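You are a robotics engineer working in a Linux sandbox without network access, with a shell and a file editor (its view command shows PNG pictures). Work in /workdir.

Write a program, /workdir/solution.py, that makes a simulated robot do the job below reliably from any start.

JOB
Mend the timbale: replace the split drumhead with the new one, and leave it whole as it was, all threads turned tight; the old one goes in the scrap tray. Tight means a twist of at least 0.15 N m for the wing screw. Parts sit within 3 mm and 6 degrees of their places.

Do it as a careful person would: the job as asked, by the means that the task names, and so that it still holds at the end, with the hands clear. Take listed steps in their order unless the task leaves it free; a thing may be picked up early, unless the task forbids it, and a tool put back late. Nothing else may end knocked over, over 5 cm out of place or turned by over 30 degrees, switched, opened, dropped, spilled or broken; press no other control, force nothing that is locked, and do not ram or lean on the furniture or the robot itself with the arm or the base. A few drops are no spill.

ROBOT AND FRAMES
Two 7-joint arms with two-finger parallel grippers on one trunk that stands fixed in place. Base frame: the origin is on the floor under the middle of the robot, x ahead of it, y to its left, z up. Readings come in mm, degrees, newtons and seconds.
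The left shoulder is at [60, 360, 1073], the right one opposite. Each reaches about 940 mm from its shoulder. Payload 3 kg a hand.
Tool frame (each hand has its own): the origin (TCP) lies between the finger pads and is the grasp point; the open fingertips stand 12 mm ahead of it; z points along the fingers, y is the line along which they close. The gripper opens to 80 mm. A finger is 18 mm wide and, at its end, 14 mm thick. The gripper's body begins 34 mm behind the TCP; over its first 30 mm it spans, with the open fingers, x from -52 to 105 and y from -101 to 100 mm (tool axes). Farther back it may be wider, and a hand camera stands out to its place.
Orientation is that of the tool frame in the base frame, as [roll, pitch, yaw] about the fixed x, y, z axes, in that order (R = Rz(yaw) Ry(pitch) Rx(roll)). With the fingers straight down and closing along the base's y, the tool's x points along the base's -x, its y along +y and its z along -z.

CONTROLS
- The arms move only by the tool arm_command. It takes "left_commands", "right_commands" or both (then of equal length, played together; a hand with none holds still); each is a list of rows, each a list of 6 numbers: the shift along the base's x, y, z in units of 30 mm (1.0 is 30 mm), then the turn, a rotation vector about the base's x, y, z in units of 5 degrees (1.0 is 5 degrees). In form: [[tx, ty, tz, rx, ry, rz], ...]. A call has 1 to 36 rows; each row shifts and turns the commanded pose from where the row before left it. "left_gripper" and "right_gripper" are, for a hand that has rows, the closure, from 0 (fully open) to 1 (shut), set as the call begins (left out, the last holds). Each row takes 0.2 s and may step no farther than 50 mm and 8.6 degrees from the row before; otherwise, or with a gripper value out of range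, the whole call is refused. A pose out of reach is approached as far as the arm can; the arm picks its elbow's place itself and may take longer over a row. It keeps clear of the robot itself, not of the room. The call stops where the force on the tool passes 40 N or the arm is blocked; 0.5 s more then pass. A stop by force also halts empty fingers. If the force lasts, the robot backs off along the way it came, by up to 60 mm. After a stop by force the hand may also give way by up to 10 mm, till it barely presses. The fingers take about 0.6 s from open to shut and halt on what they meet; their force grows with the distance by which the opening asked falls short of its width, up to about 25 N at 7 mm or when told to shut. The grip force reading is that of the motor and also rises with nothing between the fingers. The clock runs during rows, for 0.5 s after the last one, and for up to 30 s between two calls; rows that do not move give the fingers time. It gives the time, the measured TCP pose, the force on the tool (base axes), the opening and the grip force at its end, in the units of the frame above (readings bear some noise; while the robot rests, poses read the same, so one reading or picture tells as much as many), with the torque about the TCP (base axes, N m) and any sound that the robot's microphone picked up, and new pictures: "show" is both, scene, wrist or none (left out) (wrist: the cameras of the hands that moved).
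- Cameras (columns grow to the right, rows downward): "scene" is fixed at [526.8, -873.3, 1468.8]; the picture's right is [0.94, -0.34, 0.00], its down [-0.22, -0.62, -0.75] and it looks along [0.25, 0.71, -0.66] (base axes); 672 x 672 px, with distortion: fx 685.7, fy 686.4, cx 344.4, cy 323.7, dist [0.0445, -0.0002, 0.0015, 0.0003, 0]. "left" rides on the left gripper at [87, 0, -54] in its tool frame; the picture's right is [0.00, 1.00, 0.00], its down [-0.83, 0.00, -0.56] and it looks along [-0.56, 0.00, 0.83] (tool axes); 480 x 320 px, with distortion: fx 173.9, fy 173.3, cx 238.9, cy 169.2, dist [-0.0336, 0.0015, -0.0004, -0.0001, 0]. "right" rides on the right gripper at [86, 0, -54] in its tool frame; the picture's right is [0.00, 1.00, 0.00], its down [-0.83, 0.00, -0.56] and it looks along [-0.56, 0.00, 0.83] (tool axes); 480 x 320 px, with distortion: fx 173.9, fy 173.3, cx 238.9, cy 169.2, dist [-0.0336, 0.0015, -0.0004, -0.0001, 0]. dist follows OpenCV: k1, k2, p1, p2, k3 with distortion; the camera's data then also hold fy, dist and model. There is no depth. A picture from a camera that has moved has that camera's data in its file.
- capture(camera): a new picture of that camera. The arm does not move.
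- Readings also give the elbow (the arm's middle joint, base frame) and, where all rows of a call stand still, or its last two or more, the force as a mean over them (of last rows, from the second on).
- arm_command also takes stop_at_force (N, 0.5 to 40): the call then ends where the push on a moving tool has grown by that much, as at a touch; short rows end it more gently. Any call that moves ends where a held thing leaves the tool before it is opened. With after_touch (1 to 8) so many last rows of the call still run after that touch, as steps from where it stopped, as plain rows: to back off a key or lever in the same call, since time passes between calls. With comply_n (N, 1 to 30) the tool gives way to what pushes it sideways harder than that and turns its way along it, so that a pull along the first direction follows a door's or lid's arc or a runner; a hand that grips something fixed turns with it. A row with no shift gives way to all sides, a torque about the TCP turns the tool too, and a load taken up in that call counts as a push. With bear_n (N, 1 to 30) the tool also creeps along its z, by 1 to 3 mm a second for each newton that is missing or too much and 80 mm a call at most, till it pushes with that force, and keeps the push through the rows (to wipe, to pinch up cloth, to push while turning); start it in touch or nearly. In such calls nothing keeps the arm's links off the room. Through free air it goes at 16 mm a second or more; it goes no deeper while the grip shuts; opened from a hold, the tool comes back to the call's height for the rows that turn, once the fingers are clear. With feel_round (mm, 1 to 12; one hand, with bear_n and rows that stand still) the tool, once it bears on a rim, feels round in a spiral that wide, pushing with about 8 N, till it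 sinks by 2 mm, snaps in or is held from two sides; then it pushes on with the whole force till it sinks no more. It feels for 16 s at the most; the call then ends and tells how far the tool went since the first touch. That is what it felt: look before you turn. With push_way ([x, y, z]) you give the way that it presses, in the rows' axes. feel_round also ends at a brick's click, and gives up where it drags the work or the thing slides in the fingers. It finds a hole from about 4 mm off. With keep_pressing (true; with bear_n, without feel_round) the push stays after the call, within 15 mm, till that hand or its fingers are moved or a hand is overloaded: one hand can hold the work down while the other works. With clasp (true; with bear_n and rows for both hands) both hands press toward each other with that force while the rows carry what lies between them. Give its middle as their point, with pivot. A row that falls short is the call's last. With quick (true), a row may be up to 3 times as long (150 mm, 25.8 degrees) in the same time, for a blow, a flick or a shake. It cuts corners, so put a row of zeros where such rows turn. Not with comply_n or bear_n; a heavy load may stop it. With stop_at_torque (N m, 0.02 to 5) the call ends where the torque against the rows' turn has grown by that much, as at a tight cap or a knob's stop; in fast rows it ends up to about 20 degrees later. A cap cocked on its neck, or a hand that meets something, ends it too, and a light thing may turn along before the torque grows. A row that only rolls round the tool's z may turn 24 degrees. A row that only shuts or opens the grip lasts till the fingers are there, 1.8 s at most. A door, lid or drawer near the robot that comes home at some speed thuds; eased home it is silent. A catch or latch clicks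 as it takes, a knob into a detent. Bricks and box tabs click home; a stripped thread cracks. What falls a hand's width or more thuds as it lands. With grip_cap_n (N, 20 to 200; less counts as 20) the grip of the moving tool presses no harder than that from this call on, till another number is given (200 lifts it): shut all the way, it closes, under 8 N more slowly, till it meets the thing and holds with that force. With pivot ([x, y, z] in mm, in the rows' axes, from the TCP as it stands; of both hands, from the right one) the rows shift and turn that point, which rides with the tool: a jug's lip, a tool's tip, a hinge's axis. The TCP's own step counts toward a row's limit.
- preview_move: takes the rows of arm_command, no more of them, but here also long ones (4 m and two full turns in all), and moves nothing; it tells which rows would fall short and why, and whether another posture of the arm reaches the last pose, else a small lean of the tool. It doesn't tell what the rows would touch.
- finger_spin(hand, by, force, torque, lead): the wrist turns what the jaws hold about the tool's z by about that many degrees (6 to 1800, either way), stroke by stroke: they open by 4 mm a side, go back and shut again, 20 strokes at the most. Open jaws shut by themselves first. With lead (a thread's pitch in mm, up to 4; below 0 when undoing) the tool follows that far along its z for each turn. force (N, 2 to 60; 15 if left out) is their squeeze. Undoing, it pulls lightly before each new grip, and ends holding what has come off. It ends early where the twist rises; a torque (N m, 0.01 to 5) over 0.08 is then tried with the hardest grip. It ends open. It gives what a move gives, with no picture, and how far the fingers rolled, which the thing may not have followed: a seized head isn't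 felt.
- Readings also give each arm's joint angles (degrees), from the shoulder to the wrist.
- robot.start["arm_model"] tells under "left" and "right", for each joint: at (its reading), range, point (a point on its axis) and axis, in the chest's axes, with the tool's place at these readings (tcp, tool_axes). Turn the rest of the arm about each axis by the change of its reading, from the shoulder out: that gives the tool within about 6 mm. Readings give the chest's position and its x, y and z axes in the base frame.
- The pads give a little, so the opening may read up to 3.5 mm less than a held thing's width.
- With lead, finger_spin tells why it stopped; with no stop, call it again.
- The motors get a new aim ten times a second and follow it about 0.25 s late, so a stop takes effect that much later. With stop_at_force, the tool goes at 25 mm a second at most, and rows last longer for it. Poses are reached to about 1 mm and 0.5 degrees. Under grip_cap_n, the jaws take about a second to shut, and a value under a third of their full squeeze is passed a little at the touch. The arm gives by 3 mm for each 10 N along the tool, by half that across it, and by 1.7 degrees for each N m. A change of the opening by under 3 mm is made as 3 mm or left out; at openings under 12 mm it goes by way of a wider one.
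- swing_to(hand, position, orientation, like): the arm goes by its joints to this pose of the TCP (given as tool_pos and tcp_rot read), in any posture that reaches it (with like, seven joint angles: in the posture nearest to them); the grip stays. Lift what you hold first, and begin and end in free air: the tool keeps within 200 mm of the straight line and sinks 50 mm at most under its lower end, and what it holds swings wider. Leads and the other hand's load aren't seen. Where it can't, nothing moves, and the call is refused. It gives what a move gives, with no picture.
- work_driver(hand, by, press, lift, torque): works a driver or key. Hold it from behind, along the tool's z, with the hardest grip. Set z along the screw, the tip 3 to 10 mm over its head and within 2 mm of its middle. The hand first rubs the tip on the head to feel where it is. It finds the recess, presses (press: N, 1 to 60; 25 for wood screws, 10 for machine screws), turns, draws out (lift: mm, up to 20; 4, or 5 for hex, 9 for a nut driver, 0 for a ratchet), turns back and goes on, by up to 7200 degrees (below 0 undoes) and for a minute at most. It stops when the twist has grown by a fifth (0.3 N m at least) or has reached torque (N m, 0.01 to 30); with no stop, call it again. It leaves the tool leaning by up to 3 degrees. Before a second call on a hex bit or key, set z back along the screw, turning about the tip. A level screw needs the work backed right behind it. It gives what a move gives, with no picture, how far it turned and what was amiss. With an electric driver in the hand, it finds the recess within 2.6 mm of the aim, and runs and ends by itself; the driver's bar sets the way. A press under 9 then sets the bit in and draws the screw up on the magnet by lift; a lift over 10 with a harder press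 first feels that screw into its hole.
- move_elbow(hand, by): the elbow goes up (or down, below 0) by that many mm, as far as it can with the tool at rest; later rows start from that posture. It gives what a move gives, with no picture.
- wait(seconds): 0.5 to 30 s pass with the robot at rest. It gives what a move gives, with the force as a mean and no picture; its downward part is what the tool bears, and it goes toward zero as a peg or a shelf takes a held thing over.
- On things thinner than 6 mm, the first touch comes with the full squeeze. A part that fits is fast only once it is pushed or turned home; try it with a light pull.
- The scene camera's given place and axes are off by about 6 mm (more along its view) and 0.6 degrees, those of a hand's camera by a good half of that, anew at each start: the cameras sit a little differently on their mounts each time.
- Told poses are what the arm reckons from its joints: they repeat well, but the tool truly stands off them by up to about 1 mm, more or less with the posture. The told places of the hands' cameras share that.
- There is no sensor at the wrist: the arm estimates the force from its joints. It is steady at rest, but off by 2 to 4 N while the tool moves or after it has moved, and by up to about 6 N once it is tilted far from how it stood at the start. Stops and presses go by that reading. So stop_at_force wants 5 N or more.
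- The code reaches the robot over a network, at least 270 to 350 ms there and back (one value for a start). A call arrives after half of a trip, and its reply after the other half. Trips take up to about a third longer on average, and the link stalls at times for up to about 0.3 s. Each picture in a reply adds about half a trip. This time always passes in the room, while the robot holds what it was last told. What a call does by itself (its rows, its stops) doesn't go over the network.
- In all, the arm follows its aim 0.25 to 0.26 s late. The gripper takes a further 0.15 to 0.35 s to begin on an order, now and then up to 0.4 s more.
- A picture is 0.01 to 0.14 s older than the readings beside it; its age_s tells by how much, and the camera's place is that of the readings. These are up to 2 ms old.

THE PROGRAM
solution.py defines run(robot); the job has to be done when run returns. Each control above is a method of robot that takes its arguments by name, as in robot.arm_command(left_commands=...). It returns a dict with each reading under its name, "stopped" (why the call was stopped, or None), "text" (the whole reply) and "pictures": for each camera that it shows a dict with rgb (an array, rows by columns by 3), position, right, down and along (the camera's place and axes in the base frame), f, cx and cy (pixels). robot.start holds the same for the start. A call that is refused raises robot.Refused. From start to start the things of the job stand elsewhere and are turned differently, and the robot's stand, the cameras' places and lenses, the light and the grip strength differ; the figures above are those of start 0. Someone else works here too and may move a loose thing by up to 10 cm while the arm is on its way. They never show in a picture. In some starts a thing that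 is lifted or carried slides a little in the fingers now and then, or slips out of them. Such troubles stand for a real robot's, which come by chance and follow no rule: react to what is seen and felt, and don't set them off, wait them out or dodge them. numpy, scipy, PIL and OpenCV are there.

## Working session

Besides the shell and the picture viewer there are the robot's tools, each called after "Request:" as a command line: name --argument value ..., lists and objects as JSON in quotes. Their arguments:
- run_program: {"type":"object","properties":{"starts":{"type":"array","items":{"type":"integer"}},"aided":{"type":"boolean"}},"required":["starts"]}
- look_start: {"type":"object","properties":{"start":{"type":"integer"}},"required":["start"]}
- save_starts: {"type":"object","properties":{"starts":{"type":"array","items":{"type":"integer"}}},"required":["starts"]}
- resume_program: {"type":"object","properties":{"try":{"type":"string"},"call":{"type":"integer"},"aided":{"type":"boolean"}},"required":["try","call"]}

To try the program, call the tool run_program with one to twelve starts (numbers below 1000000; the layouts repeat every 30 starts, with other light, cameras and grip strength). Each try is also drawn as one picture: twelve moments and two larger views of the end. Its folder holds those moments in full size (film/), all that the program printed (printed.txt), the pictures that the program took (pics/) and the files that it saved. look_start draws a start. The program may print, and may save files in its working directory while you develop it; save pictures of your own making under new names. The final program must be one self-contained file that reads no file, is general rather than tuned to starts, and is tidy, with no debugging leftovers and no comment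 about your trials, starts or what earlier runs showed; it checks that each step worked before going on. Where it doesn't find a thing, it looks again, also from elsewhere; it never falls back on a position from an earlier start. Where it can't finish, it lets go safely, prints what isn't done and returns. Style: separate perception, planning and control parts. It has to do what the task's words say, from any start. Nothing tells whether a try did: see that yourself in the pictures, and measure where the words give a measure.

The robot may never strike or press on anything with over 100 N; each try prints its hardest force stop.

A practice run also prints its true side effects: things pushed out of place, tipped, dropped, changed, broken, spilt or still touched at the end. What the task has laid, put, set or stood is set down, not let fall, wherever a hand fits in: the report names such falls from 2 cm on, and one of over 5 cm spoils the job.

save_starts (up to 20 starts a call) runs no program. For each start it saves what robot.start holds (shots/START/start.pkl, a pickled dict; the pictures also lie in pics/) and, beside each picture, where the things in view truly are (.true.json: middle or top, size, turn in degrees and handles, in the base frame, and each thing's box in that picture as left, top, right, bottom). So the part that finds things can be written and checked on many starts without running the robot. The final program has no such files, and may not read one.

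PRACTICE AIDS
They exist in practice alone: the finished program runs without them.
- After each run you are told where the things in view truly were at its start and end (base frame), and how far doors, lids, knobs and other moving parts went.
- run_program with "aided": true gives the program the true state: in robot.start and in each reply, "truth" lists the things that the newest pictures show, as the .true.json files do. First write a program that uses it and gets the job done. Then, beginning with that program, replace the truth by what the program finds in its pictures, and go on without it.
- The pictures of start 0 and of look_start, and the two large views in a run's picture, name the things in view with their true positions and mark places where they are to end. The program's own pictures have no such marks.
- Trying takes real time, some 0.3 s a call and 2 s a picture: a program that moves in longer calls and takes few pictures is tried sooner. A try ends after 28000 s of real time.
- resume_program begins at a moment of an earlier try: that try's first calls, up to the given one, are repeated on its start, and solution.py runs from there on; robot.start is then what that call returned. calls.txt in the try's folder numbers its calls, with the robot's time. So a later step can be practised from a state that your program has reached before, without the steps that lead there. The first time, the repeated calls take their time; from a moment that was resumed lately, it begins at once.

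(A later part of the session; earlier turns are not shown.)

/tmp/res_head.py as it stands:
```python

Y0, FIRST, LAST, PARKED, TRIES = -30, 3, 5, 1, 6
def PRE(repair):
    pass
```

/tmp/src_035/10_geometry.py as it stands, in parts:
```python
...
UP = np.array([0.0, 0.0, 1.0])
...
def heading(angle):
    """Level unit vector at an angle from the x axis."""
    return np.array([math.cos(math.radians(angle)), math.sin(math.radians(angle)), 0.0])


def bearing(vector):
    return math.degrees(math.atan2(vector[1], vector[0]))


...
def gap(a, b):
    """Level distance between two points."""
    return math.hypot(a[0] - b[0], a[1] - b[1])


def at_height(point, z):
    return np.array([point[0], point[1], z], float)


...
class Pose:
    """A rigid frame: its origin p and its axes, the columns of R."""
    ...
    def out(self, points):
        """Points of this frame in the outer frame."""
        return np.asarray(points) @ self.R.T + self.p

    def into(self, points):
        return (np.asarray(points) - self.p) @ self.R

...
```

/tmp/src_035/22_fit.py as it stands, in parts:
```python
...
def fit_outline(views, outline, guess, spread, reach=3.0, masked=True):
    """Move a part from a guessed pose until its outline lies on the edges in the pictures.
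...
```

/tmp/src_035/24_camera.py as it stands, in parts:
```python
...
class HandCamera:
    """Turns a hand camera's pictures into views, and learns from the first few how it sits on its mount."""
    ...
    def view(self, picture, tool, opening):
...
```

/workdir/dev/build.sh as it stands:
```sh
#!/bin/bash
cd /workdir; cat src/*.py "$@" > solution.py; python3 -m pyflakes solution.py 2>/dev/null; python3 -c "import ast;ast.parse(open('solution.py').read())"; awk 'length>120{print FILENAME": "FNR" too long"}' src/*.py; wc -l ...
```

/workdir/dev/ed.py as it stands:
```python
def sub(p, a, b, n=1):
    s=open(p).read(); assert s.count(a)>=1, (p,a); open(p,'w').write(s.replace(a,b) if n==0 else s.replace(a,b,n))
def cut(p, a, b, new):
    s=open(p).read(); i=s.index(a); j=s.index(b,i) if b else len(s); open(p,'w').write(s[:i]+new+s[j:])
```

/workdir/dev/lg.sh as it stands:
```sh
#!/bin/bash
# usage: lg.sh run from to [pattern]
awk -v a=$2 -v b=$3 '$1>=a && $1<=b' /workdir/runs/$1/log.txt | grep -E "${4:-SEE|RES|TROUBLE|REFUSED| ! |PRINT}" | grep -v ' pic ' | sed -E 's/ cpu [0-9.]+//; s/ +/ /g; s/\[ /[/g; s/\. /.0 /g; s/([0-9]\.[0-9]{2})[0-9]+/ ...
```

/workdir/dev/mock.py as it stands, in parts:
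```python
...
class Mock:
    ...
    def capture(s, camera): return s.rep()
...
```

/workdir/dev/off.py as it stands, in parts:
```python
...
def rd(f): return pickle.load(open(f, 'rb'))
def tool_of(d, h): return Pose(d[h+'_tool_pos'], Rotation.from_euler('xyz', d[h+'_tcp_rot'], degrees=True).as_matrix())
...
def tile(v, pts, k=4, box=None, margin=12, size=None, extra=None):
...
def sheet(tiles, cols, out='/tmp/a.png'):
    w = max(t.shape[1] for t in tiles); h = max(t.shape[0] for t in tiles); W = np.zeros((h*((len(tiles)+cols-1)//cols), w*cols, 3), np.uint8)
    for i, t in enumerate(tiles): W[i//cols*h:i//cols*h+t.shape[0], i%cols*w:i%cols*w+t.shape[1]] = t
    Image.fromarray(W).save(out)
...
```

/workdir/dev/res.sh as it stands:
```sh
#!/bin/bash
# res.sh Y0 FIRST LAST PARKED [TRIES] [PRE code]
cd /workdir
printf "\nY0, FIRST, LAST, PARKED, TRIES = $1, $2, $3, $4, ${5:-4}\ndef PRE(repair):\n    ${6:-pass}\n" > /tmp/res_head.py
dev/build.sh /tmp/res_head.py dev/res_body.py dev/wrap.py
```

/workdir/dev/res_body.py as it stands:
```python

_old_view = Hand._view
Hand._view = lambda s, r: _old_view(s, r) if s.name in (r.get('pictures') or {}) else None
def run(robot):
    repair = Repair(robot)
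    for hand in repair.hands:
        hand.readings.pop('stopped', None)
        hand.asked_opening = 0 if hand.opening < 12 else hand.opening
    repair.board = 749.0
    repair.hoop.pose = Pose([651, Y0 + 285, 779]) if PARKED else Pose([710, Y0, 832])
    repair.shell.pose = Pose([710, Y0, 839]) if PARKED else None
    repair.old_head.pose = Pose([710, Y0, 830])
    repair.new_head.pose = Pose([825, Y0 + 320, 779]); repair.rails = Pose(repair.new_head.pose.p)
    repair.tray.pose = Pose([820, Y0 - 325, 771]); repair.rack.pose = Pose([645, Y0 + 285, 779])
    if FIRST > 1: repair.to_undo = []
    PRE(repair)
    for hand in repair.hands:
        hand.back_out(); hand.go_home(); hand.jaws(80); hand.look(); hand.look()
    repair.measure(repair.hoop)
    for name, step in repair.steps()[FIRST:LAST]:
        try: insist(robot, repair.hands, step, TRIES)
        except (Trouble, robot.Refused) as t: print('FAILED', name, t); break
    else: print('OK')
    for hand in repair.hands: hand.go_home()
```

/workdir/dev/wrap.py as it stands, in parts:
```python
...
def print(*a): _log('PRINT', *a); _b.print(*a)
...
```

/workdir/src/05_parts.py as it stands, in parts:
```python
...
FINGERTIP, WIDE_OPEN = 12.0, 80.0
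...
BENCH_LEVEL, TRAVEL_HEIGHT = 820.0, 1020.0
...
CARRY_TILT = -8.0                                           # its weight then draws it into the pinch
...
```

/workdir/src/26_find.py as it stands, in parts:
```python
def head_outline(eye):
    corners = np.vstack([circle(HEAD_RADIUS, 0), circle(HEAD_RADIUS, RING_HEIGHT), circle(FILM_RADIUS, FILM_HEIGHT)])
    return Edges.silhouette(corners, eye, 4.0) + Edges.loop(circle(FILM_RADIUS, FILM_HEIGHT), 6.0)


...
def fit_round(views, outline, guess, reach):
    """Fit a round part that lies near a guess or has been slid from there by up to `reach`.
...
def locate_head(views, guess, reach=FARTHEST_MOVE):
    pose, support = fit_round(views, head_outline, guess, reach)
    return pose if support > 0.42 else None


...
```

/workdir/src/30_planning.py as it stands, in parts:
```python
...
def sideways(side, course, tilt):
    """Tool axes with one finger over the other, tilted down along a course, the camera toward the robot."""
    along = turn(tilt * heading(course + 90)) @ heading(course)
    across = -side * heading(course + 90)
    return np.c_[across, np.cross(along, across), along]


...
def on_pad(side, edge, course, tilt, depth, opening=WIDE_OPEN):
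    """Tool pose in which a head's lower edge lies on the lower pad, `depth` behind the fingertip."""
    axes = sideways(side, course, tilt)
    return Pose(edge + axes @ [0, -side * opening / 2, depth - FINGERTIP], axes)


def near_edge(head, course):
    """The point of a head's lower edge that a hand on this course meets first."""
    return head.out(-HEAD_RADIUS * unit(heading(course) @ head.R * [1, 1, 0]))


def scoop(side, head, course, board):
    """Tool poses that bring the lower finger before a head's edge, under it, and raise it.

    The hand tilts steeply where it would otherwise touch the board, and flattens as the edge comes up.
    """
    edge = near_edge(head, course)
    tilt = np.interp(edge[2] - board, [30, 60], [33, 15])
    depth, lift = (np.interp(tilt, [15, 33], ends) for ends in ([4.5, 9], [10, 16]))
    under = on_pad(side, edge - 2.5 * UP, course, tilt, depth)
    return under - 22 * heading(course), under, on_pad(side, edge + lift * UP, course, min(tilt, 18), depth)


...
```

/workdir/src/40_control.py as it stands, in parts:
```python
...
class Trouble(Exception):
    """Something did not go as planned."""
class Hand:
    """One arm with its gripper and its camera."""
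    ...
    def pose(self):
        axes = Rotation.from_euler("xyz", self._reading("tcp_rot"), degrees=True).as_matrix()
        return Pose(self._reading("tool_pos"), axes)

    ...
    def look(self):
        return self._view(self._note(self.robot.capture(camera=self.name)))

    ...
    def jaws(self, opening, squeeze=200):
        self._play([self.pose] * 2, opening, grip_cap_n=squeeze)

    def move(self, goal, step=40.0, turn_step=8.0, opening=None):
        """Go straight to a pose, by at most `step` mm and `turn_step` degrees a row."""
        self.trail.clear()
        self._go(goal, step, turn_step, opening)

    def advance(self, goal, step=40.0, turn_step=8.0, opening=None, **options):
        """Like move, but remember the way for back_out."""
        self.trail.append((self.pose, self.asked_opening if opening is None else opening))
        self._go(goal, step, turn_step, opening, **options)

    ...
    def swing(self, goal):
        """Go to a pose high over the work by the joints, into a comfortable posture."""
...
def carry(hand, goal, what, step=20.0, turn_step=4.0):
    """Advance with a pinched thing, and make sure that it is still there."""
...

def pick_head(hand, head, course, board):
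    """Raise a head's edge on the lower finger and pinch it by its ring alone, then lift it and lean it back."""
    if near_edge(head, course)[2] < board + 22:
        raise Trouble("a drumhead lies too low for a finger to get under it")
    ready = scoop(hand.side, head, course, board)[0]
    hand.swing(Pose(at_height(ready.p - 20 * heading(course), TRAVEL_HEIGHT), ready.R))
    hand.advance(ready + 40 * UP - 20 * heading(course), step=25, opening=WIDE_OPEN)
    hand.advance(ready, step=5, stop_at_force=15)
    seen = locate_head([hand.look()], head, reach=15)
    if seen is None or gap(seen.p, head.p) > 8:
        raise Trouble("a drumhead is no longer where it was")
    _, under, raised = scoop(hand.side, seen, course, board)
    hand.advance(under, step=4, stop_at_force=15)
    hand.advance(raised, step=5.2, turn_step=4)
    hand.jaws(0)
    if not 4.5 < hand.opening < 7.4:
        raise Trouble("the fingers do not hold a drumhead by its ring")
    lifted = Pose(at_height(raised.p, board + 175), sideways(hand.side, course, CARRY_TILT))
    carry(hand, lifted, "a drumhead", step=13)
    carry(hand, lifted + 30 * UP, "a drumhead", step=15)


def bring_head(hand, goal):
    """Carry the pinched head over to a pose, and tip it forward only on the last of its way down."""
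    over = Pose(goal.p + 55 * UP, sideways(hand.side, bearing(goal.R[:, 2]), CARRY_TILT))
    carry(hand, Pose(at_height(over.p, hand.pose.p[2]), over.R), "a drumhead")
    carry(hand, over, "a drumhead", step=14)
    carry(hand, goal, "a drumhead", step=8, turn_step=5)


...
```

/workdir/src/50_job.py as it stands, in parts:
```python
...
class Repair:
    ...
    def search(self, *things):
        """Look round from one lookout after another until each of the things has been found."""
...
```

```bash
cd /workdir; W=200 dev/lg.sh 040_start112 0 400 'SEE|TROUBLE| ! |carry|jaws' | sed -E 's/ Tz [-0-9.]+//; s/ DR .*//; s/ q \[[^]]*\]//' | cut -c1-170;  dev/res.sh -30 4 5 1 6
```

```text
 1 657.5 .0 jaws l [450.3,420.1,1049.6] [179.9,-0.1,180.0] o 79.6 F [-0.6,2.1,-0.5]
 4 660.9 .0 jaws r [450.0,-420.3,1050.1] [-180.0,0.0,-180.0] o 79.6 F [-1.1,0.0,0.5]
 12 672.9 SEE locate_hoop [649.3 251.7 778.2] yaw -0.7 tilt 0.7 err [-0.7 -0.3 -1.1] dyaw -0.7 | true [650.0 252.0 779.3] tilt 0 top 801.0
 16 686.9 SEE locate_tray [820.2 -356.7 771.0 ] yaw -0.0 tilt 0.0 err [0.2 -1.7 -0.0 ] dyaw -0.0 | true [820.0 -355.0 771.] tilt 0 top 771.0
 22 699.0 SEE locate_head [708.9 -29.2 830.4] yaw -0.0 tilt 0.5 err [-0.1 -0.2 0.7] dyaw 0.0 | true [709.0 -29.0 829.6] tilt 0 top 841.0
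 27 711.8 SEE locate_head [708.1 -29.8 829.2] yaw 0.0 tilt 0.3 err [-0.9 -0.8 -0.4] dyaw 0.0 | true [709.0 -29.0 829.6] tilt 0 top 841.0
 30 717.9 .0 scrap_old_head>pick_head>jaws r [705.4,-110.6,879.0] [104.9,0.0,178.1] o 5.8 F [-2.4,-4.3,3.2]
 31 720.0 .0 pick_head>carry>advance r [705.4,-110.5,924.2] [82.2,0.0,178.1] o 5.8 F [-0.4,-3.2,2.3]
 32 721.2 .0 pick_head>carry>advance r [705.1,-110.3,953.7] [81.9,-0.1,178.1] o 5.8 F [-0.8,-3.6,3.7]
 33 725.3 .0 bring_head>carry>advance r [767.1,-410.2,954.4] [81.8,-0.1,134.7] o 5.8 F [-1.0,-0.3,4.4]
 34 727.0 .0 bring_head>carry>advance r [767.8,-409.4,898.7] [82.2,0.3,134.9] o 5.8 F [-2.3,-0.4,5.0]
 35 730.2 .0 bring_head>carry>advance r [768.2,-408.2,843.9] [119.7,-0.2,134.7] o 5.8 F [-2.5,0.0,5.3]
 36 732.4 .0 scrap_old_head>lay_head_in_tray>jaws r [768.3,-408.3,843.9] [119.8,-0.2,134.7] o 25.1 F [-2.3,0.2,4.5]
 38 735.2 .0 scrap_old_head>lay_head_in_tray>jaws r [768.4,-409.2,842.2] [120.1,0.2,135.2] o 49.9 F [-2.5,-1.9,3.4]
 40 738.1 .0 scrap_old_head>lay_head_in_tray>jaws r [770.8,-405.7,842.2] [120.1,-0.5,135.2] o 80.0 F [-3.5,0.1,5.1]
 42 740.2 .0 scrap_old_head>lay_head_in_tray>jaws r [774.8,-402.8,841.1] [120.1,0.2,134.7] o 80.0 F [-3.2,0.7,2.7]
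 48 751.7 SEE locate_tray [821.3 -356.0 771.0 ] yaw -0.0 tilt 0.0 err [0.3 -2.0 -0.0 ] dyaw -0.0 | true [821.0 -354.0 771.] tilt 0 top 771.0
 54 761.2 SEE locate_head [828.7 -355.2 753.4] yaw -0.0 tilt 0.6 err [-0.3 0.8 0.8] dyaw 0.0 | true [829.0 -356.0 752.6] tilt 0 top 764.0
 62 782.6 SEE locate_shell [708.4 -29.8 839.0 ] yaw -0.5 tilt 0.0 err [-0.6 0.2 0.0 ] dyaw -0.5 | true [709.0 -30.0 839.] tilt 0 top 839.0
 68 798.3 SEE locate_head [823.9 289.9 778.4] yaw -0.0 tilt 0.5 err [-1.1 -0.1 -0.2] dyaw 0.0 | true [825.0 290.0 778.6] tilt 0 top 790.0
 73 812.7 SEE locate_head [823.8 288.3 778.9] yaw 0.0 tilt 0.5 err [-1.2 -1.7 0.3] dyaw 0.0 | true [825.0 290.0 778.6] tilt 0 top 790.0
 76 819.0 .0 seat_new_head>pick_head>jaws l [819.4,363.1,832.5] [-108.0,-0.1,-176.4] o 10.3 F [0.5,2.1,1.3]
 76 819.0 TROUBLE the fingers do not hold a drumhead by its ring seat_new_head>pick_head>_trouble
 77 820.9 .0 back_out>jaws l [820.0,363.2,832.5] [-108.1,-0.1,-176.3] o 79.8 F [-0.4,2.4,1.4]
 88 845.6 SEE locate_shell [708.1 -29.8 839.0 ] yaw -0.5 tilt 0.0 err [-0.9 0.2 -0.0 ] dyaw -0.5 | true [709.0 -30.0 839.] tilt 0 top 839.0
 94 860.9 SEE locate_head [823.8 283.1 778.3] yaw -0.0 tilt 0.2 err [-1.2 0.1 -0.4] dyaw 0.0 | true [825.0 283.0 778.6] tilt 0 top 790.0
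 99 875.4 SEE locate_head [823.9 281.8 778.8] yaw 0.0 tilt 0.5 err [-1.1 -1.2 0.2] dyaw 0.0 | true [825.0 283.0 778.6] tilt 0 top 790.0
 102 882.0 .0 seat_new_head>pick_head>jaws l [819.2,355.7,833.8] [-107.5,-0.3,-176.7] o 10.2 F [-1.1,3.4,1.2]
 102 882.0 TROUBLE the fingers do not hold a drumhead by its ring seat_new_head>pick_head>_trouble
 103 883.9 .0 back_out>jaws l [818.9,355.8,833.5] [-107.9,-0.2,-176.8] o 79.8 F [-0.7,3.1,1.6]
 114 909.0 SEE locate_shell [708.1 -29.9 839.0 ] yaw -0.5 tilt 0.0 err [-0.9 0.1 -0.0 ] dyaw -0.5 | true [709.0 -30.0 839.] tilt 0 top 839.0
 120 924.2 SEE locate_head [824.8 276.3 778.3] yaw -0.0 tilt 0.5 err [-1.2 0.3 -0.4] dyaw 0.0 | true [826.0 276.0 778.6] tilt 0 top 790.0
 125 938.7 SEE locate_head [824.6 274.5 778.8] yaw 0.0 tilt 0.5 err [-1.4 -1.5 0.2] dyaw 0.0 | true [826.0 276.0 778.6] tilt 0 top 790.0
 128 945.2 .0 seat_new_head>pick_head>jaws l [821.4,349.5,832.8] [-107.8,-0.1,-176.9] o 6.3 F [1.7,2.5,0.2]
 129 947.7 .0 pick_head>carry>advance l [820.3,349.0,924.6] [-82.2,0.1,-177.0] o 6.1 F [0.5,2.1,0.3]
 130 949.0 .0 pick_head>carry>advance l [820.7,348.5,953.8] [-81.8,0.1,-177.5] o 6.1 F [0.3,3.9,-1.2]
 131 953.0 .0 bring_head>carry>advance l [736.5,48.1,953.8] [-82.0,-0.1,160.3] o 6.1 F [1.1,5.6,0.5]
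 132 954.5 .0 bring_head>carry>advance l [735.7,46.5,925.7] [-82.1,-0.1,159.7] o 6.1 F [-1.6,3.8,0.4]
 133 956.7 .0 bring_head>carry>advance l [736.5,46.9,869.2] [-103.5,0.0,159.8] o 6.1 F [-0.5,4.9,3.2]
 135 960.5 .0 seat_new_head>seat_head>jaws l [739.3,54.8,869.8] [-104.2,-0.1,160.4] o 80.0 F [-0.7,4.2,1.5]
 145 979.9 SEE locate_shell [708.1 -29.8 839.0 ] yaw -0.5 tilt 0.0 err [-0.9 0.2 0.0 ] dyaw -0.5 | true [709.0 -30.0 839.] tilt 0 top 839.0
 151 995.5 SEE locate_head [708.5 -29.5 829.2] yaw -0.5 tilt 0.4 err [-1.5 0.5 -0.5] dyaw 0.0 | true [710.0 -30.0 829.6] tilt 0 top 841.0
1559 solution.py
```

Request:
resume_program --try "021_start28" --call 262 --aided true

```text
start 28: the program ran to its end; ended at 822 s after 59 calls; force stops 0; side effects: none; picture: runs/041_start28/film.png
truly, at the start (base frame, mm): new drumhead middle [825.0, 290.0, 784.0], turned -90.0 degrees; drum hoop middle [710.0, -30.0, 843.0], turned -90.0 degrees; wing screw middle [780.0, -100.0, 834.0], turned -90.0 degrees; wing screw middle [780.0, 40.0, 834.0], turned -90.0 degrees; wing screw middle [640.0, 40.0, 835.0], turned -90.0 degrees; wing screw middle [640.0, -100.0, 835.0], turned -90.0 degrees; split drumhead middle [710.0, -30.0, 836.0], turned -90.0 degrees; scrap tray top [820.0, -355.0, 753.0], turned -90.0 degrees; timbale shell middle [710.0, -30.0, 794.0], turned -90.0 degrees; drum board middle [760.0, -30.0, 759.0], turned -90.0 degrees; scrap tray middle [820.0, -355.0, 760.0], turned -90.0 degrees
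truly, at the end (base frame, mm): new drumhead middle [709.0, -32.0, 835.0], turned -114.0 degrees; drum hoop middle [650.0, 253.0, 790.0], turned -90.0 degrees; wing screw middle [720.0, 183.0, 787.0], turned 153.0 degrees; wing screw middle [719.0, 323.0, 786.0], turned -159.0 degrees; wing screw middle [580.0, 324.0, 781.0], turned -167.0 degrees; wing screw middle [580.0, 184.0, 781.0], turned 160.0 degrees; split drumhead middle [828.0, -350.0, 758.0], turned -134.0 degrees; scrap tray top [820.0, -355.0, 753.0], turned -90.0 degrees; blue synth lead middle [736.0, 555.0, 742.0]
OK
```

```bash
cd /workdir; W=200 dev/lg.sh 041_start28 0 400 'SEE|TROUBLE| ! |carry|jaws|push' | sed -E 's/ Tz [-0-9.]+//; s/ DR .*//; s/ q \[[^]]*\]//' | cut -c1-170
```

```text
 1 691.3 .0 jaws l [450.2,420.0,1050.0] [179.9,0.1,179.9] o 79.9 F [-2.0,0.2,0.3]
 4 694.3 .0 jaws r [450.3,-420.7,1050.1] [180.0,0.0,179.9] o 79.9 F [2.8,-0.5,-0.4]
 12 706.4 SEE locate_hoop [650.4 252.0 778.8] yaw 0.4 tilt 0.4 err [0.4 -1.0 -0.5] dyaw 0.4 | true [650.0 253.0 779.3] tilt 0 top 801.0
 18 724.0 SEE locate_shell [709.3 -32.3 839.0 ] yaw -0.3 tilt 0.0 err [-0.7 -2.3 -0.0 ] dyaw 0.7 | true [710.0 -30.0 839.] tilt 0 top 839.0
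 24 739.7 SEE locate_head [825.0 289.3 778.8] yaw -0.0 tilt 1.6 err [-0.0 -0.7 0.2] dyaw 0.0 | true [825.0 290.0 778.6] tilt 0 top 790.0
 29 754.6 SEE locate_head [825.1 288.9 779.3] yaw 0.0 tilt 0.7 err [0.1 -1.1 0.7] dyaw 0.0 | true [825.0 290.0 778.6] tilt 0 top 790.0
 32 761.3 .0 seat_new_head>pick_head>jaws l [820.2,363.1,833.8] [-108.0,0.1,-175.8] o 6.1 F [2.0,-2.8,-1.1]
 33 763.5 .0 pick_head>carry>advance l [820.7,363.4,923.8] [-82.0,0.0,-176.0] o 6.1 F [1.5,-2.2,-1.4]
 34 765.0 .0 pick_head>carry>advance l [819.0,363.0,954.2] [-82.1,0.0,-175.9] o 6.1 F [2.3,-1.0,-2.6]
 35 769.3 .0 bring_head>carry>advance l [738.0,45.4,954.1] [-81.7,0.2,159.8] o 6.1 F [2.0,-1.5,-0.6]
 36 770.8 .0 bring_head>carry>advance l [737.2,44.2,925.2] [-82.2,0.1,159.8] o 6.1 F [1.6,-1.8,0.3]
 37 773.0 .0 bring_head>carry>advance l [737.1,45.2,870.4] [-103.9,-0.1,160.0] o 6.1 F [2.4,-1.9,2.1]
 39 776.4 .0 seat_new_head>seat_head>jaws l [739.6,51.7,869.8] [-104.3,0.3,160.1] o 79.6 F [2.7,-2.7,0.1]
 49 796.4 SEE locate_shell [709.3 -32.3 839.0 ] yaw -0.3 tilt 0.0 err [-0.7 -2.3 0.0 ] dyaw 0.7 | true [710.0 -30.0 839.] tilt 0 top 839.0
 55 812.0 SEE locate_head [708.3 -32.1 829.9] yaw -0.3 tilt 1.0 err [-0.7 -0.1 0.3] dyaw 0.0 | true [709.0 -32.0 829.6] tilt 0 top 841.0
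```

```bash
cd /workdir; cat > dev/depths.py <<'E'
exec(open('/workdir/dev/off.py').read())
import re, glob
rows=[]
for f in sorted(glob.glob('/workdir/runs/0[2-9]*/log.txt')):
    L=open(f).read().split('\n')
    idx=[i for i,l in enumerate(L) if 'seat_new_head>pick_head>jaws' in l]
    if not idx: continue
    i=idx[0]
    def P(l):
        m=re.search(r' l \[(.*?)\] \[(.*?)\] o ([\d.]+)',l); return Pose(eval(m[1]), Rotation.from_euler('xyz',eval(m[2]),degrees=True).as_matrix()), float(m[3])
    shut,o=P(L[i]); raised,_=P(L[i-1]); under,_=P(L[i-2])
    see=[l for l in L[i-5:i] if 'SEE locate_head' in l]
    if not see: continue
    seen=np.array(re.search(r'locate_head \[(.*?)\]',see[-1])[1].split(),float)
    y0=min((-130,-80,-30,20,70), key=lambda y: abs(y+320-seen[1]))
    head=Pose([825,y0+320,779]); c=bearing(under.R[:,2]); e=near_edge(head,c)
    d_under=12-under.into(e+0*UP)[2]; d_r=12-raised.into(e+16*UP)[2]
    rows.append((round(d_r,1), round(d_under,1), round(under.tilt), o, f.split('/')[-2], y0, (seen-head.p).round(1)))
for r in sorted(rows, key=lambda r:r[0]): print(*r)
E
python3 dev/depths.py
```

```text
4.1 6.3 57 6.1 021_start24 -130 [-0.2  0.5 -0.1]
4.8 8.1 57 6.2 021_start19 -30 [-0.8 -1.1  0.2]
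5.0 5.9 57 0.0 021_start20 -130 [-0.3  1.1 -1. ]
5.0 7.6 57 6.2 021_start23 -30 [ 0.6  0.  -0.5]
5.1 8.1 57 6.1 021_start25 -30 [-1.1  0.3 -1.1]
5.5 7.3 57 0.0 021_start27 -30 [0.3 0.1 0.5]
5.8 6.7 57 6.3 021_start29 -30 [0.6 0.  0.4]
5.9 7.6 57 6.1 021_start22 -30 [-1.5 -0.1 -1.2]
6.2 7.9 57 6.2 021_start26 -30 [-0.8 -1.  -0.2]
6.9 8.6 57 6.1 021_start28 -30 [ 0.1 -1.3  0.1]
7.3 10.9 57 6.2 035_start111 -30 [-0.2  1.2 -0.6]
7.6 10.2 57 10.4 035_start119 -30 [1.2 0.1 0.9]
8.2 10.3 57 5.9 034_start102 -30 [-0.5  0.2  0.4]
8.2 10.9 57 6.2 034_start107 20 [-0.4  0.3  0.3]
8.3 9.7 58 5.8 034_start101 -80 [0.2 0.2 0.1]
8.7 10.0 57 5.8 035_start114 -130 [-0.6  0.3  0.4]
8.7 10.7 57 10.1 035_start115 -30 [-0.4  0.1 -0.2]
8.7 9.9 58 10.2 035_start117 -30 [-0.4  0.4  0.5]
8.9 10.9 57 6.2 034_start103 -30 [-0.7 -0.2 -0.1]
8.9 10.4 57 6.2 034_start105 -30 [-0.6  0.   0.1]
8.9 10.6 57 5.8 035_start110 -130 [-1.1  0.  -0.3]
9.0 10.3 57 5.9 034_start106 -80 [-0.4  0.6 -0.2]
9.1 10.4 57 6.0 034_start108 -30 [-0.1  0.1  0.3]
9.4 11.6 57 6.2 034_start104 -30 [-0.4 -0.5 -0.9]
9.4 10.7 57 6.1 039_start116 -30 [-1.6 -0.3 -0.1]
9.6 9.1 57 6.2 034_start100 -30 [0.1 0.4 0.2]
9.8 10.6 57 5.9 035_start113 -30 [-1.5 -0.4 -0.2]
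10.0 10.4 57 10.2 035_start118 -30 [-0.4 -0.6  0.9]
10.1 9.9 57 5.9 034_start109 -30 [-0.8 -0.2 -1. ]
10.5 11.8 57 10.3 040_start112 -30 [-1.2 -1.7 -0.1]
10.8 11.3 57 6.1 041_start28 -30 [ 0.1 -1.1  0.3]
```

```bash
cd /workdir; cat > dev/x7.py <<'E'

def run(robot):
    Hand._view = lambda s, r: None
    hand = Hand(robot, 'left'); hand.readings.pop('stopped', None)
    def truth():
        T = [t for t in robot.capture(camera='left')['truth'] if t['name'] == 'new drumhead']
        return np.array(T[0]['centre'], float)
    course = -86
    for depth in (9, 8, 7, 6, 5, 4, 9.8, 8.5, 7.5, 6.5, 5.5, 4.5, 10.5, 7, 6, 8):
        c = truth(); edge = near_edge(Pose(at_height(c, 779)), course)
        under = on_pad(1, edge - 2.5 * UP, course, 33, depth); raised = on_pad(1, edge + 16 * UP, course, 18, depth)
        ready = under - 22 * heading(course)
        hand.move(ready, 5); hand.advance(under, 4, stop_at_force=15); hand.move(raised, 5.2, 4)
        hand.jaws(0); o = hand.opening
        loc = hand.pose.into(truth())
        print('d', depth, 'y', c[1], 'o', o, 'held %.1f' % (96 - loc[2]), end=' | ')
        back = np.clip(290 - c[1] + 5, 0, 10) * np.array([0, 1, 0])
        if o > 1: hand.move(raised + back, 3)
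        else: back = 0 * back
        hand.jaws(80); hand.move(under + back, 5.2, 4); hand.move(ready + back, 5)
E
dev/build.sh dev/x7.py; grep -n "" runs/041_start28/calls.txt | sed -n '286,296p'
```

```text
1486 solution.py
286:286 740.1 s capture
287:287 745.0 s arm_command
288:288 749.4 s swing_to
289:289 751.7 s arm_command
290:290 754.6 s arm_command
291:291 754.9 s capture
292:292 757.5 s arm_command
293:293 759.4 s arm_command
294:294 761.3 s arm_command
295:295 763.5 s arm_command
296:296 765.0 s arm_command
```

Request:
resume_program --try "041_start28" --call 290 --aided true

```text
start 28: the program ran to its end; ended at 996 s after 158 calls; force stops 0; side effects: none; picture: runs/042_start28/film.png
truly, at the start (base frame, mm): new drumhead middle [825.0, 290.0, 784.0], turned -90.0 degrees; drum hoop middle [710.0, -30.0, 843.0], turned -90.0 degrees; wing screw middle [780.0, -100.0, 834.0], turned -90.0 degrees; wing screw middle [780.0, 40.0, 834.0], turned -90.0 degrees; wing screw middle [640.0, 40.0, 835.0], turned -90.0 degrees; wing screw middle [640.0, -100.0, 835.0], turned -90.0 degrees; split drumhead middle [710.0, -30.0, 836.0], turned -90.0 degrees; scrap tray top [820.0, -355.0, 753.0], turned -90.0 degrees; timbale shell middle [710.0, -30.0, 794.0], turned -90.0 degrees; drum board middle [760.0, -30.0, 759.0], turned -90.0 degrees; scrap tray middle [820.0, -355.0, 760.0], turned -90.0 degrees
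truly, at the end (base frame, mm): new drumhead middle [828.0, 290.0, 784.0], turned -87.0 degrees; drum hoop middle [650.0, 253.0, 790.0], turned -90.0 degrees; wing screw middle [720.0, 183.0, 787.0], turned 153.0 degrees; wing screw middle [719.0, 323.0, 786.0], turned -159.0 degrees; wing screw middle [580.0, 184.0, 781.0], turned 160.0 degrees; split drumhead middle [828.0, -350.0, 758.0], turned -134.0 degrees; scrap tray top [820.0, -355.0, 753.0], turned -90.0 degrees; drum board middle [760.0, -30.0, 759.0], turned -90.0 degrees; timbale shell middle [710.0, -30.0, 794.0], turned -91.0 degrees
d 9 y 290.0 o 6.1 held 3.5 | d 8 y 286.0 o 6.1 held 3.3 | d 7 y 286.0 o 6.1 held 2.8 | d 6 y 288.0 o 6.1 held 2.2 | d 5 y 288.0 o 5.8 held 1.7 | d 4 y 288.0 o 0.0 held -4.3 | d 9.8 y 279.0 o 10.2 held 5.8 | d 8.5 y 283.0 o 5.8 held 3.8 | d 7.5 y 284.0 o 5.8 held 5.7 | d 6.5 y 286.0 o 5.8 held 3.2 | d 5.5 y 288.0 o 5.8 held 1.8 | d 4.5 y 286.0 o 0.0 held 0.4 | d 10.5 y 281.0 o 9.9 held 6.1 | d 7 y 283.0 o 5.8 held 4.1 | d 6 y 285.0 o 5.8 held 4.0 | d 8 y 290.0 o 9.9 held 6.0 |
```

```bash
cd /workdir; cat > /tmp/e1.py <<'E'
exec(open('/workdir/dev/ed.py').read())
P='/workdir/src/05_parts.py'; F='/workdir/src/26_find.py'; L='/workdir/src/30_planning.py'; C='/workdir/src/40_control.py'; J='/workdir/src/50_job.py'
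sub(L, "([4.5, 9], [10, 16])", "([4.5, 8], [10, 16])")
cut(C, "def pick_head(hand, head, course, board):", "def bring_head(hand, goal):", '''def pinch_head(hand, head, course, board):
    """Raise a head's edge on the lower finger and pinch it by its ring; if the pinch reaches the film, go less deep."""
    for less in (0, 1, 2):
        hand.advance(scoop(hand.side, head, course, board)[0], step=5, stop_at_force=15)
        seen = locate_head([hand.look()], head, reach=15)
        if seen is None or gap(seen.p, head.p) > 8:
            raise Trouble("a drumhead is no longer where it was")
        _, under, raised = scoop(hand.side, seen - less * heading(course), course, board)
        hand.advance(under, step=4, stop_at_force=15)
        hand.advance(raised, step=5.2, turn_step=4)
        hand.jaws(0)
        if 4.5 < hand.opening < 7.4:
            return
        hand.jaws(WIDE_OPEN)
        hand.move(under, step=5.2, turn_step=4)
        hand.move(under - 22 * heading(course), step=5)
        head = seen + 5 * heading(course)
    raise Trouble("the fingers do not hold a drumhead by its ring")


def pick_head(hand, head, course, board):
    """Come up to a head along a course, pinch it, lift it and lean it back."""
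    if near_edge(head, course)[2] < board + 22:
        raise Trouble("a drumhead lies too low for a finger to get under it")
    before = scoop(hand.side, head, course, board)[0] - 20 * heading(course)
    hand.swing(Pose(at_height(before.p, TRAVEL_HEIGHT), before.R))
    hand.advance(before + 40 * UP, step=25, opening=WIDE_OPEN)
    pinch_head(hand, head, course, board)
    lifted = Pose(at_height(hand.pose.p, board + 175), sideways(hand.side, course, CARRY_TILT))
    carry(hand, lifted, "a drumhead", step=13)
    carry(hand, lifted + 30 * UP, "a drumhead", step=15)


''')
E
python3 /tmp/e1.py; sed -n '/^def pinch_head/,/^def pick_head/p' src/40_control.py | head -3
```

```text
def pinch_head(hand, head, course, board):
    """Raise a head's edge on the lower finger and pinch it by its ring; if the pinch reaches the film, go less deep."""
    for less in (0, 1, 2):
```

```bash
cd /workdir; cat > /tmp/e1.py <<'E'
exec(open('/workdir/dev/ed.py').read())
C='/workdir/src/40_control.py'
sub(C, """        if 4.5 < hand.opening < 7.4:
            return
""", """        if hand.opening < 7.4:
            return
""")
sub(C, """    raise Trouble("the fingers do not hold a drumhead by its ring")


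def pick_head""", """

def pick_head""")
sub(C, """    pinch_head(hand, head, course, board)
""", """    pinch_head(hand, head, course, board)
    if not 4.5 < hand.opening < 7.4:
        hand.trail.clear()
        raise Trouble("the fingers do not hold a drumhead by its ring")
""")
E
python3 /tmp/e1.py
cat > dev/x8.py <<'E'

_pick, _lay, _seat = pick_head, lay_head_in_tray, seat_head
_n = dict(pick=0, lay=0, seat=0)
def pick_head(hand, head, course, board):
    _n['pick'] += 1
    if _n['pick'] > 1: return _pick(hand, head, course, board)
    before = scoop(hand.side, head, course, board)[0] - 20 * heading(course)
    hand.swing(Pose(at_height(before.p, TRAVEL_HEIGHT), before.R)); hand.advance(before + 40 * UP, step=25, opening=WIDE_OPEN)
    pinch_head(hand, head, course, board)
    hand.move(hand.pose + 4 * heading(course) + 14 * UP, 5); hand.move(hand.pose + 14 * heading(course), 5)
    hand.jaws(80); hand.move(hand.pose - 25 * heading(course), 8); hand.trail.clear(); raise Trouble('test slip')
def lay_head_in_tray(hand, tray):
    _n['lay'] += 1
    return _lay(hand, tray + ([-22, -22, 0] if _n['lay'] == 1 else [0, 0, 0]) + (12 if _n['lay'] == 1 else 0) * UP)
def seat_head(hand, shell, course):
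    _n['seat'] += 1
    return _seat(hand, shell + (np.array([14, -14, 10]) if _n['seat'] == 1 else 0), course)
E
dev/res.sh -30 3 5 1 6; dev/build.sh /tmp/res_head.py dev/res_body.py dev/x8.py dev/wrap.py
```

```text
1572 solution.py
1589 solution.py
```

Request:
resume_program --try "035_start112" --call 219 --aided true

```text
start 112: the program ran to its end; ended at 703 s after 24 calls; force stops 0; side effects: none; picture: runs/043_start112/film.png
truly, at the start (base frame, mm): new drumhead middle [825.0, 290.0, 784.0], turned -90.0 degrees; drum hoop middle [710.0, -30.0, 843.0], turned -90.0 degrees; wing screw middle [780.0, -100.0, 834.0], turned -90.0 degrees; wing screw middle [780.0, 40.0, 834.0], turned -90.0 degrees; wing screw middle [640.0, 40.0, 835.0], turned -90.0 degrees; wing screw middle [640.0, -100.0, 835.0], turned -90.0 degrees; split drumhead middle [710.0, -30.0, 836.0], turned -90.0 degrees; scrap tray top [820.0, -355.0, 753.0], turned -90.0 degrees; timbale shell middle [710.0, -30.0, 794.0], turned -90.0 degrees
truly, at the end (base frame, mm): new drumhead middle [825.0, 290.0, 784.0], turned -90.0 degrees; drum hoop middle [650.0, 252.0, 790.0], turned -90.0 degrees; wing screw middle [719.0, 181.0, 786.0], turned -31.0 degrees; wing screw middle [719.0, 321.0, 786.0], turned 16.0 degrees; wing screw middle [581.0, 322.0, 781.0], turned 13.0 degrees; wing screw middle [581.0, 182.0, 781.0], turned -24.0 degrees; split drumhead middle [709.0, -29.0, 835.0], turned -90.0 degrees; scrap tray top [820.0, -355.0, 753.0], turned -90.0 degrees; timbale shell middle [709.0, -30.0, 794.0], turned -90.0 degrees; drum board middle [760.0, -30.0, 759.0], turned -90.0 degrees; scrap tray middle [820.0, -355.0, 760.0], turned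 -90.0 degrees; blue synth lead middle [736.0, 555.0, 742.0]
CRASH   ~~~~~~^^^^^^^^^^^^^^^^^^^^^^^^^^^^^^^^^^
  File "solution.py", line 1458, in insist
    return step()
  File "solution.py", line 1359, in scrap_old_head
    pick_head(hand, head, -hand.side * 88, self.board)
    ~~~~~~~~~^^^^^^^^^^^^^^^^^^^^^^^^^^^^^^^^^^^^^^^^^
  File "solution.py", line 1512, in pick_head
    _n['pick'] += 1
    ~~^^^^^^^^
TypeError: string indices must be integers, not 'str'
```

```bash
cd /workdir; W=200 dev/lg.sh 043_start112 0 600 'SEE locate_head|SEE find|TROUBLE| ! |pinch_head>jaws|push_head>(feel|adv)' | sed -E 's/ Tz [-0-9.]+//; s/ DR .*//; s/ q \[[^]]*\]//' | cut -c1-170
```

```text
 22 698.4 SEE locate_head [708.7 -29.4 830.2] yaw -0.0 tilt 0.8 err [-0.3 -0.4 0.6] dyaw 0.0 | true [709.0 -29.0 829.6] tilt 0 top 841.0
```

```bash
cd /workdir; sed -i 's/_n\[/_cnt[/g; s/^_n = /_cnt = /' dev/x8.py; dev/build.sh /tmp/res_head.py dev/res_body.py dev/x8.py dev/wrap.py
```

```text
1589 solution.py
```

Request:
resume_program --try "035_start112" --call 219 --aided true

```text
start 112: the program ran to its end; ended at 1206 s after 236 calls; force stops 0; side effects: none; picture: runs/044_start112/film.png
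truly, at the start (base frame, mm): new drumhead middle [825.0, 290.0, 784.0], turned -90.0 degrees; drum hoop middle [710.0, -30.0, 843.0], turned -90.0 degrees; wing screw middle [780.0, -100.0, 834.0], turned -90.0 degrees; wing screw middle [780.0, 40.0, 834.0], turned -90.0 degrees; wing screw middle [640.0, 40.0, 835.0], turned -90.0 degrees; wing screw middle [640.0, -100.0, 835.0], turned -90.0 degrees; split drumhead middle [710.0, -30.0, 836.0], turned -90.0 degrees; scrap tray top [820.0, -355.0, 753.0], turned -90.0 degrees; timbale shell middle [710.0, -30.0, 794.0], turned -90.0 degrees
truly, at the end (base frame, mm): new drumhead middle [708.0, -29.0, 835.0], turned -114.0 degrees; drum hoop middle [650.0, 252.0, 790.0], turned -90.0 degrees; wing screw middle [719.0, 181.0, 786.0], turned -31.0 degrees; wing screw middle [719.0, 321.0, 786.0], turned 16.0 degrees; wing screw middle [581.0, 322.0, 781.0], turned 13.0 degrees; wing screw middle [581.0, 182.0, 781.0], turned -24.0 degrees; split drumhead middle [816.0, -367.0, 758.0], turned -139.0 degrees; scrap tray top [820.0, -355.0, 753.0], turned -90.0 degrees; blue synth lead middle [736.0, 555.0, 742.0]
OK
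```

```bash
cd /workdir; W=200 dev/lg.sh 044_start112 0 600 'SEE locate_head|SEE find|TROUBLE| ! |pinch_head>jaws|push_head>(feel|adv)' | sed -E 's/ Tz [-0-9.]+//; s/ DR .*//; s/ q \[[^]]*\]//' | cut -c1-170
```

```text
 22 699.3 SEE locate_head [708.7 -29.1 830.5] yaw -0.0 tilt 0.6 err [-0.3 -0.1 0.8] dyaw 0.0 | true [709.0 -29.0 829.6] tilt 0 top 841.0
 27 712.2 SEE locate_head [708.1 -30.5 829.3] yaw 0.0 tilt 0.2 err [-0.9 -1.5 -0.3] dyaw 0.0 | true [709.0 -29.0 829.6] tilt 0 top 841.0
 30 718.2 .0 pick_head>pinch_head>jaws r [705.2,-111.0,879.5] [105.0,-0.2,178.1] o 5.8 F [-1.8,-2.6,3.1]
 34 724.6 TROUBLE test slip scrap_old_head>pick_head>_trouble
 44 742.9 SEE locate_head [710.7 -5.6 836.2] yaw -0.0 tilt 6.2 err [-0.3 -0.6 0.5] dyaw 0.0 | true [711.0 -5.0 835.6] tilt 7 top 857.0
 50 759.4 SEE locate_head [710.9 -5.4 836.1] yaw -0.0 tilt 6.2 err [-0.1 -0.4 0.4] dyaw 0.0 | true [711.0 -5.0 835.6] tilt 7 top 857.0
 60 789.3 .0 push>push_head>advance l [719.9,97.5,872.3] [-180.0,0.1,85.1] o 24.4 F [0.6,2.7,1.2]
 61 791.8 .0 push>push_head>advance l [720.8,97.8,836.6] [180.0,0.1,84.6] o 24.4 F [-0.5,1.7,2.3]
 62 795.2 .0 push_head>feel>advance l [717.0,61.5,836.9] [180.0,0.1,84.7] o 24.4 F [0.1,2.3,0.3]
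 73 815.9 SEE locate_head [708.5 -29.7 830.3] yaw -0.0 tilt 0.9 err [-0.5 0.3 0.6] dyaw 0.0 | true [709.0 -30.0 829.6] tilt 0 top 841.0
 78 829.1 SEE locate_head [708.2 -30.6 829.2] yaw 0.0 tilt 0.3 err [-0.8 -0.6 -0.5] dyaw 0.0 | true [709.0 -30.0 829.6] tilt 0 top 841.0
 81 835.4 .0 pick_head>pinch_head>jaws r [705.7,-111.6,879.2] [104.7,-0.4,177.7] o 6.3 F [-0.4,-3.5,1.3]
 105 876.4 SEE locate_head [810.9 -376.8 762.7] yaw -0.0 tilt 5.8 err [-0.1 0.2 0.1] dyaw 0.0 | true [811.0 -377.0 762.6] tilt 6 top 787.0
 111 892.9 SEE locate_head [811.0 -376.8 762.9] yaw -0.0 tilt 5.9 err [0.0 0.2 0.2] dyaw 0.0 | true [811.0 -377.0 762.6] tilt 6 top 787.0
 114 904.0 .0 push>push_head>advance r [770.3,-470.8,822.1] [180.0,0.0,-113.7] o 24.3 F [1.0,0.8,1.4]
 115 906.5 .0 push>push_head>advance r [769.3,-470.9,783.8] [179.9,0.0,-113.7] o 24.3 F [-0.3,-0.9,1.2]
 116 909.7 .0 push_head>feel>advance r [784.4,-439.8,785.3] [179.9,0.0,-113.7] o 24.3 F [0.0,-0.3,0.0]
 126 925.6 SEE locate_head [815.1 -367.3 753.4] yaw -0.0 tilt 0.9 err [-0.9 -0.3 0.7] dyaw 0.0 | true [816.0 -367.0 752.6] tilt 0 top 764.0
 140 962.9 SEE locate_head [823.8 289.6 778.1] yaw -0.0 tilt 0.4 err [-1.2 -0.4 -0.6] dyaw 0.0 | true [825.0 290.0 778.6] tilt 0 top 790.0
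 145 977.4 SEE locate_head [830.5 280.1 777.8] yaw -0.0 tilt 0.1 err [5.5 -9.9 -0.9] dyaw 0.0 | true [825.0 290.0 778.6] tilt 0 top 790.0
 145 977.4 TROUBLE a drumhead is no longer where it was seat_new_head>pick_head>pick_head>pinch_head>_trouble
 160 1014.6 SEE locate_head [824.0 290.0 778.1] yaw -0.0 tilt 0.6 err [-1.0 -0.0 -0.5] dyaw 0.0 | true [825.0 290.0 778.6] tilt 0 top 790.0
 165 1029.5 SEE locate_head [830.6 280.2 777.9] yaw -0.0 tilt 0.2 err [5.6 -9.8 -0.7] dyaw 0.0 | true [825.0 290.0 778.6] tilt 0 top 790.0
 165 1029.5 TROUBLE a drumhead is no longer where it was seat_new_head>pick_head>pick_head>pinch_head>_trouble
 180 1068.2 SEE locate_head [823.9 289.8 778.3] yaw -0.0 tilt 0.5 err [-1.1 -0.2 -0.3] dyaw 0.0 | true [825.0 290.0 778.6] tilt 0 top 790.0
 185 1082.7 SEE locate_head [823.7 288.1 779.0 ] yaw 0.0 tilt 0.5 err [-1.3 -1.9 0.4] dyaw 0.0 | true [825.0 290.0 778.6] tilt 0 top 790.0
 188 1089.3 .0 pick_head>pinch_head>jaws l [819.4,363.3,834.2] [-108.4,-0.4,-176.8] o 6.3 F [0.2,2.8,1.2]
 211 1140.0 SEE locate_head [723.5 -40.4 835.1] yaw -0.3 tilt 6.2 err [-1.5 0.6 -0.6] dyaw 0.0 | true [725.0 -41.0 835.6] tilt 6 top 858.0
 215 1155.4 .0 push>push_head>advance r [808.1,-98.9,872.8] [-180.0,0.0,-35.1] o 24.3 F [-0.8,0.5,-0.4]
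 216 1157.8 .0 push>push_head>advance r [807.8,-99.4,835.7] [180.0,0.0,-34.6] o 24.3 F [1.1,1.2,1.5]
 217 1160.9 .0 push_head>feel>advance r [783.0,-81.8,837.3] [-179.9,-0.1,-35.1] o 24.4 F [0.8,-1.2,-0.3]
 232 1195.5 SEE locate_head [706.3 -28.8 829.3] yaw -0.0 tilt 0.3 err [-1.7 0.2 -0.3] dyaw 0.0 | true [708.0 -29.0 829.6] tilt 0 top 841.0
```

```bash
cd /workdir; cat dev/off.py | head -40; grep " pic " runs/044_start112/log.txt | grep pinch_head | cut -c1-100
```

```text
import pickle, glob, sys, os, time
import numpy as np
from PIL import Image
src = ''.join(open(f).read() for f in sorted(glob.glob('/workdir/src/*.py')))
exec(compile(src, 'src', 'exec'), globals())
def rd(f): return pickle.load(open(f, 'rb'))
def tool_of(d, h): return Pose(d[h+'_tool_pos'], Rotation.from_euler('xyz', d[h+'_tcp_rot'], degrees=True).as_matrix())
def mkview(f, cams=None, h=None):
    d = rd(f); h = h or list(d['pictures'])[0]
    v = (cams[h] if cams else HandCamera()).view(d['pictures'][h], tool_of(d, h), d[h+'_opening']); v.rgb = d['pictures'][h]['rgb']; v.d = d; v.h = h
    return v
def cams_for(run):
    s = int(run.split('start')[-1]); C = {h: HandCamera() for h in ('left', 'right')}
    for h in C: mkview(f'/workdir/shots/{s%30}/start.pkl', C, h) if s < 30 else None
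    for f in sorted(glob.glob(f'{run}/*.pkl'))[:24]:
        d = rd(f)
        if 'pictures' in d and list(d['pictures'])[0] in C: mkview(f, C)
    return C
def truth(v, name): return [t for t in v.d.get('truth', []) if t['name'] == name]
def tile(v, pts, k=4, box=None, margin=12, size=None, extra=None):
    uv = v.project(pts) if len(pts) and np.shape(pts)[-1] == 3 else np.array(pts)
    if box is None:
        lo = np.maximum(0, uv.min(0) - margin).astype(int); hi = np.minimum([480, 320], uv.max(0) + margin).astype(int)
        if size: c = (lo + hi)//2; lo = np.clip(c - size//2, 0, [480 - size, 320 - size]); hi = lo + size
    else: lo, hi = np.array(box[:2]), np.array(box[2:])
    im = cv2.resize(v.rgb[lo[1]:hi[1], lo[0]:hi[0]], None, fx=k, fy=k, interpolation=cv2.INTER_CUBIC)
    for P, col in ((uv, (0, 255, 0)), (extra, (255, 0, 255))):
        if P is None: continue
        if np.shape(P)[-1] == 3: P = v.project(P)
        for u in (P - lo + .5)*k:
            if np.all(np.abs(u) < 5000): cv2.circle(im, (int(u[0]), int(u[1])), 1, col, -1)
    return im
def sheet(tiles, cols, out='/tmp/a.png'):
    w = max(t.shape[1] for t in tiles); h = max(t.shape[0] for t in tiles); W = np.zeros((h*((len(tiles)+cols-1)//cols), w*cols, 3), np.uint8)
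    for i, t in enumerate(tiles): W[i//cols*h:i//cols*h+t.shape[0], i%cols*w:i%cols*w+t.shape[1]] = t
    Image.fromarray(W).save(out)
np.set_printoptions(precision=2, suppress=True, linewidth=200)
  27   712.2 . pic 12 right scrap_old_head>pick_head>pinch_head>look
  78   829.1 . pic 27 right scrap_old_head>pick_head>pick_head>pinch_head>look
 145   977.4 . pic 45 left seat_new_head>pick_head>pick_head>pinch_head>look
 165  1029.5 . pic 52 left seat_new_head>pick_head>pick_head>pinch_head>look
 185  1082.7 . pic 59 left seat_new_head>pick_head>pick_head>pinch_head>look
```

```bash
cd /workdir; sed -n 1,30p dev/off2.py; cat > /tmp/r.py <<'E'
exec(open('/workdir/dev/off2.py').read())
run='/workdir/runs/044_start112'
import cv2
def load(f, C):
    d=rd(f); h=list(d['pictures'])[0]; p=dict(d['pictures'][h]); p['rgb']=cv2.imdecode(p['rgb'],1)
    v=C[h].view(p, tool_of(d,h), d[h+'_opening']); v.rgb=p['rgb']; return v
C={h:HandCamera() for h in ('left','right')}
for n in range(1,12): load(f'{run}/v{n:03d}.pkl',C)
T=[]
for n in (45,59):
    v=load(f'{run}/v{n:03d}.pkl',C); g=Pose([823.8,289.6,778.1])
    a,s=fit_round([v],head_outline,g,15); b,t=fit_outline([v],head_outline,g,[2,2,2,1,1,0],reach=2)
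    print(a.p,s,b.p,t)
    pts=lambda P:P.out(head_outline(P.into(v.camera.p)).points)
    T.append(tile(v,pts(b),k=3,box=(60,40,420,300),extra=pts(a)))
sheet(T,1)
E
python3 /tmp/r.py
```

```text
exec(open('/workdir/dev/off.py').read())
import re
def load(run):
    """all views of a run, rebuilt in order (readings from log)"""
    D=f'/workdir/runs/{run}'; C={h:HandCamera() for h in ('left','right')}; out={}
    def dec(p): return dict(p, rgb=cv2.imdecode(p['rgb'],1) if p['rgb'].ndim<3 else p['rgb'])
    d=rd(D+'/v000.pkl'); last={}
    for h in C:
        last[h]=(tool_of(d,h),d[h+'_opening']); C[h].view(dec(d['pictures'][h]),*last[h])
    for l in open(D+'/log.txt'):
        m=re.match(r'\s*(\d+)\s+([\d.]+) [.!] \S+ ([lr]) (\[.*?\]) (\[.*?\]) o (\S+)',l)
        if m:
            h={'l':'left','r':'right'}[m[3]]; last[h]=(Pose(eval(m[4]),Rotation.from_euler('xyz',eval(m[5]),degrees=True).as_matrix()),float(m[6]))
        m=re.match(r'\s*(\d+)\s+([\d.]+) \. pic (\d+) (\w+) (\S+)',l)
        if m:
            d=rd(D+f'/v{int(m[3]):03d}.pkl'); h=m[4]; p=dec(d['pictures'][h]); v=C[h].view(p,*last[h]); v.rgb=p['rgb']; v.d=d; v.h=h; v.call=int(m[1]); v.where=m[5]; out[int(m[3])]=v
    return out
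def surveys(V,word='reach_wing'):
    K=[k for k in V if word in V[k].where and 'measure' not in V[k].where]; return [[V[k] for k in K[i:i+3]] for i in range(0,len(K)-2,3)]
def true_screw(v,p): return min(truth(v,'wing screw'),key=lambda t:gap(t['centre'],p))Traceback (most recent call last):
  File "/tmp/r.py", line 8, in <module>
    for n in range(1,12): load(f'{run}/v{n:03d}.pkl',C)
                          ~~~~^^^^^^^^^^^^^^^^^^^^^^^^^
  File "/tmp/r.py", line 6, in load
    v=C[h].view(p, tool_of(d,h), d[h+'_opening']); v.rgb=p['rgb']; return v
                   ~~~~~~~^^^^^
  File "<string>", line 7, in tool_of
KeyError: 'left_tool_pos'
```

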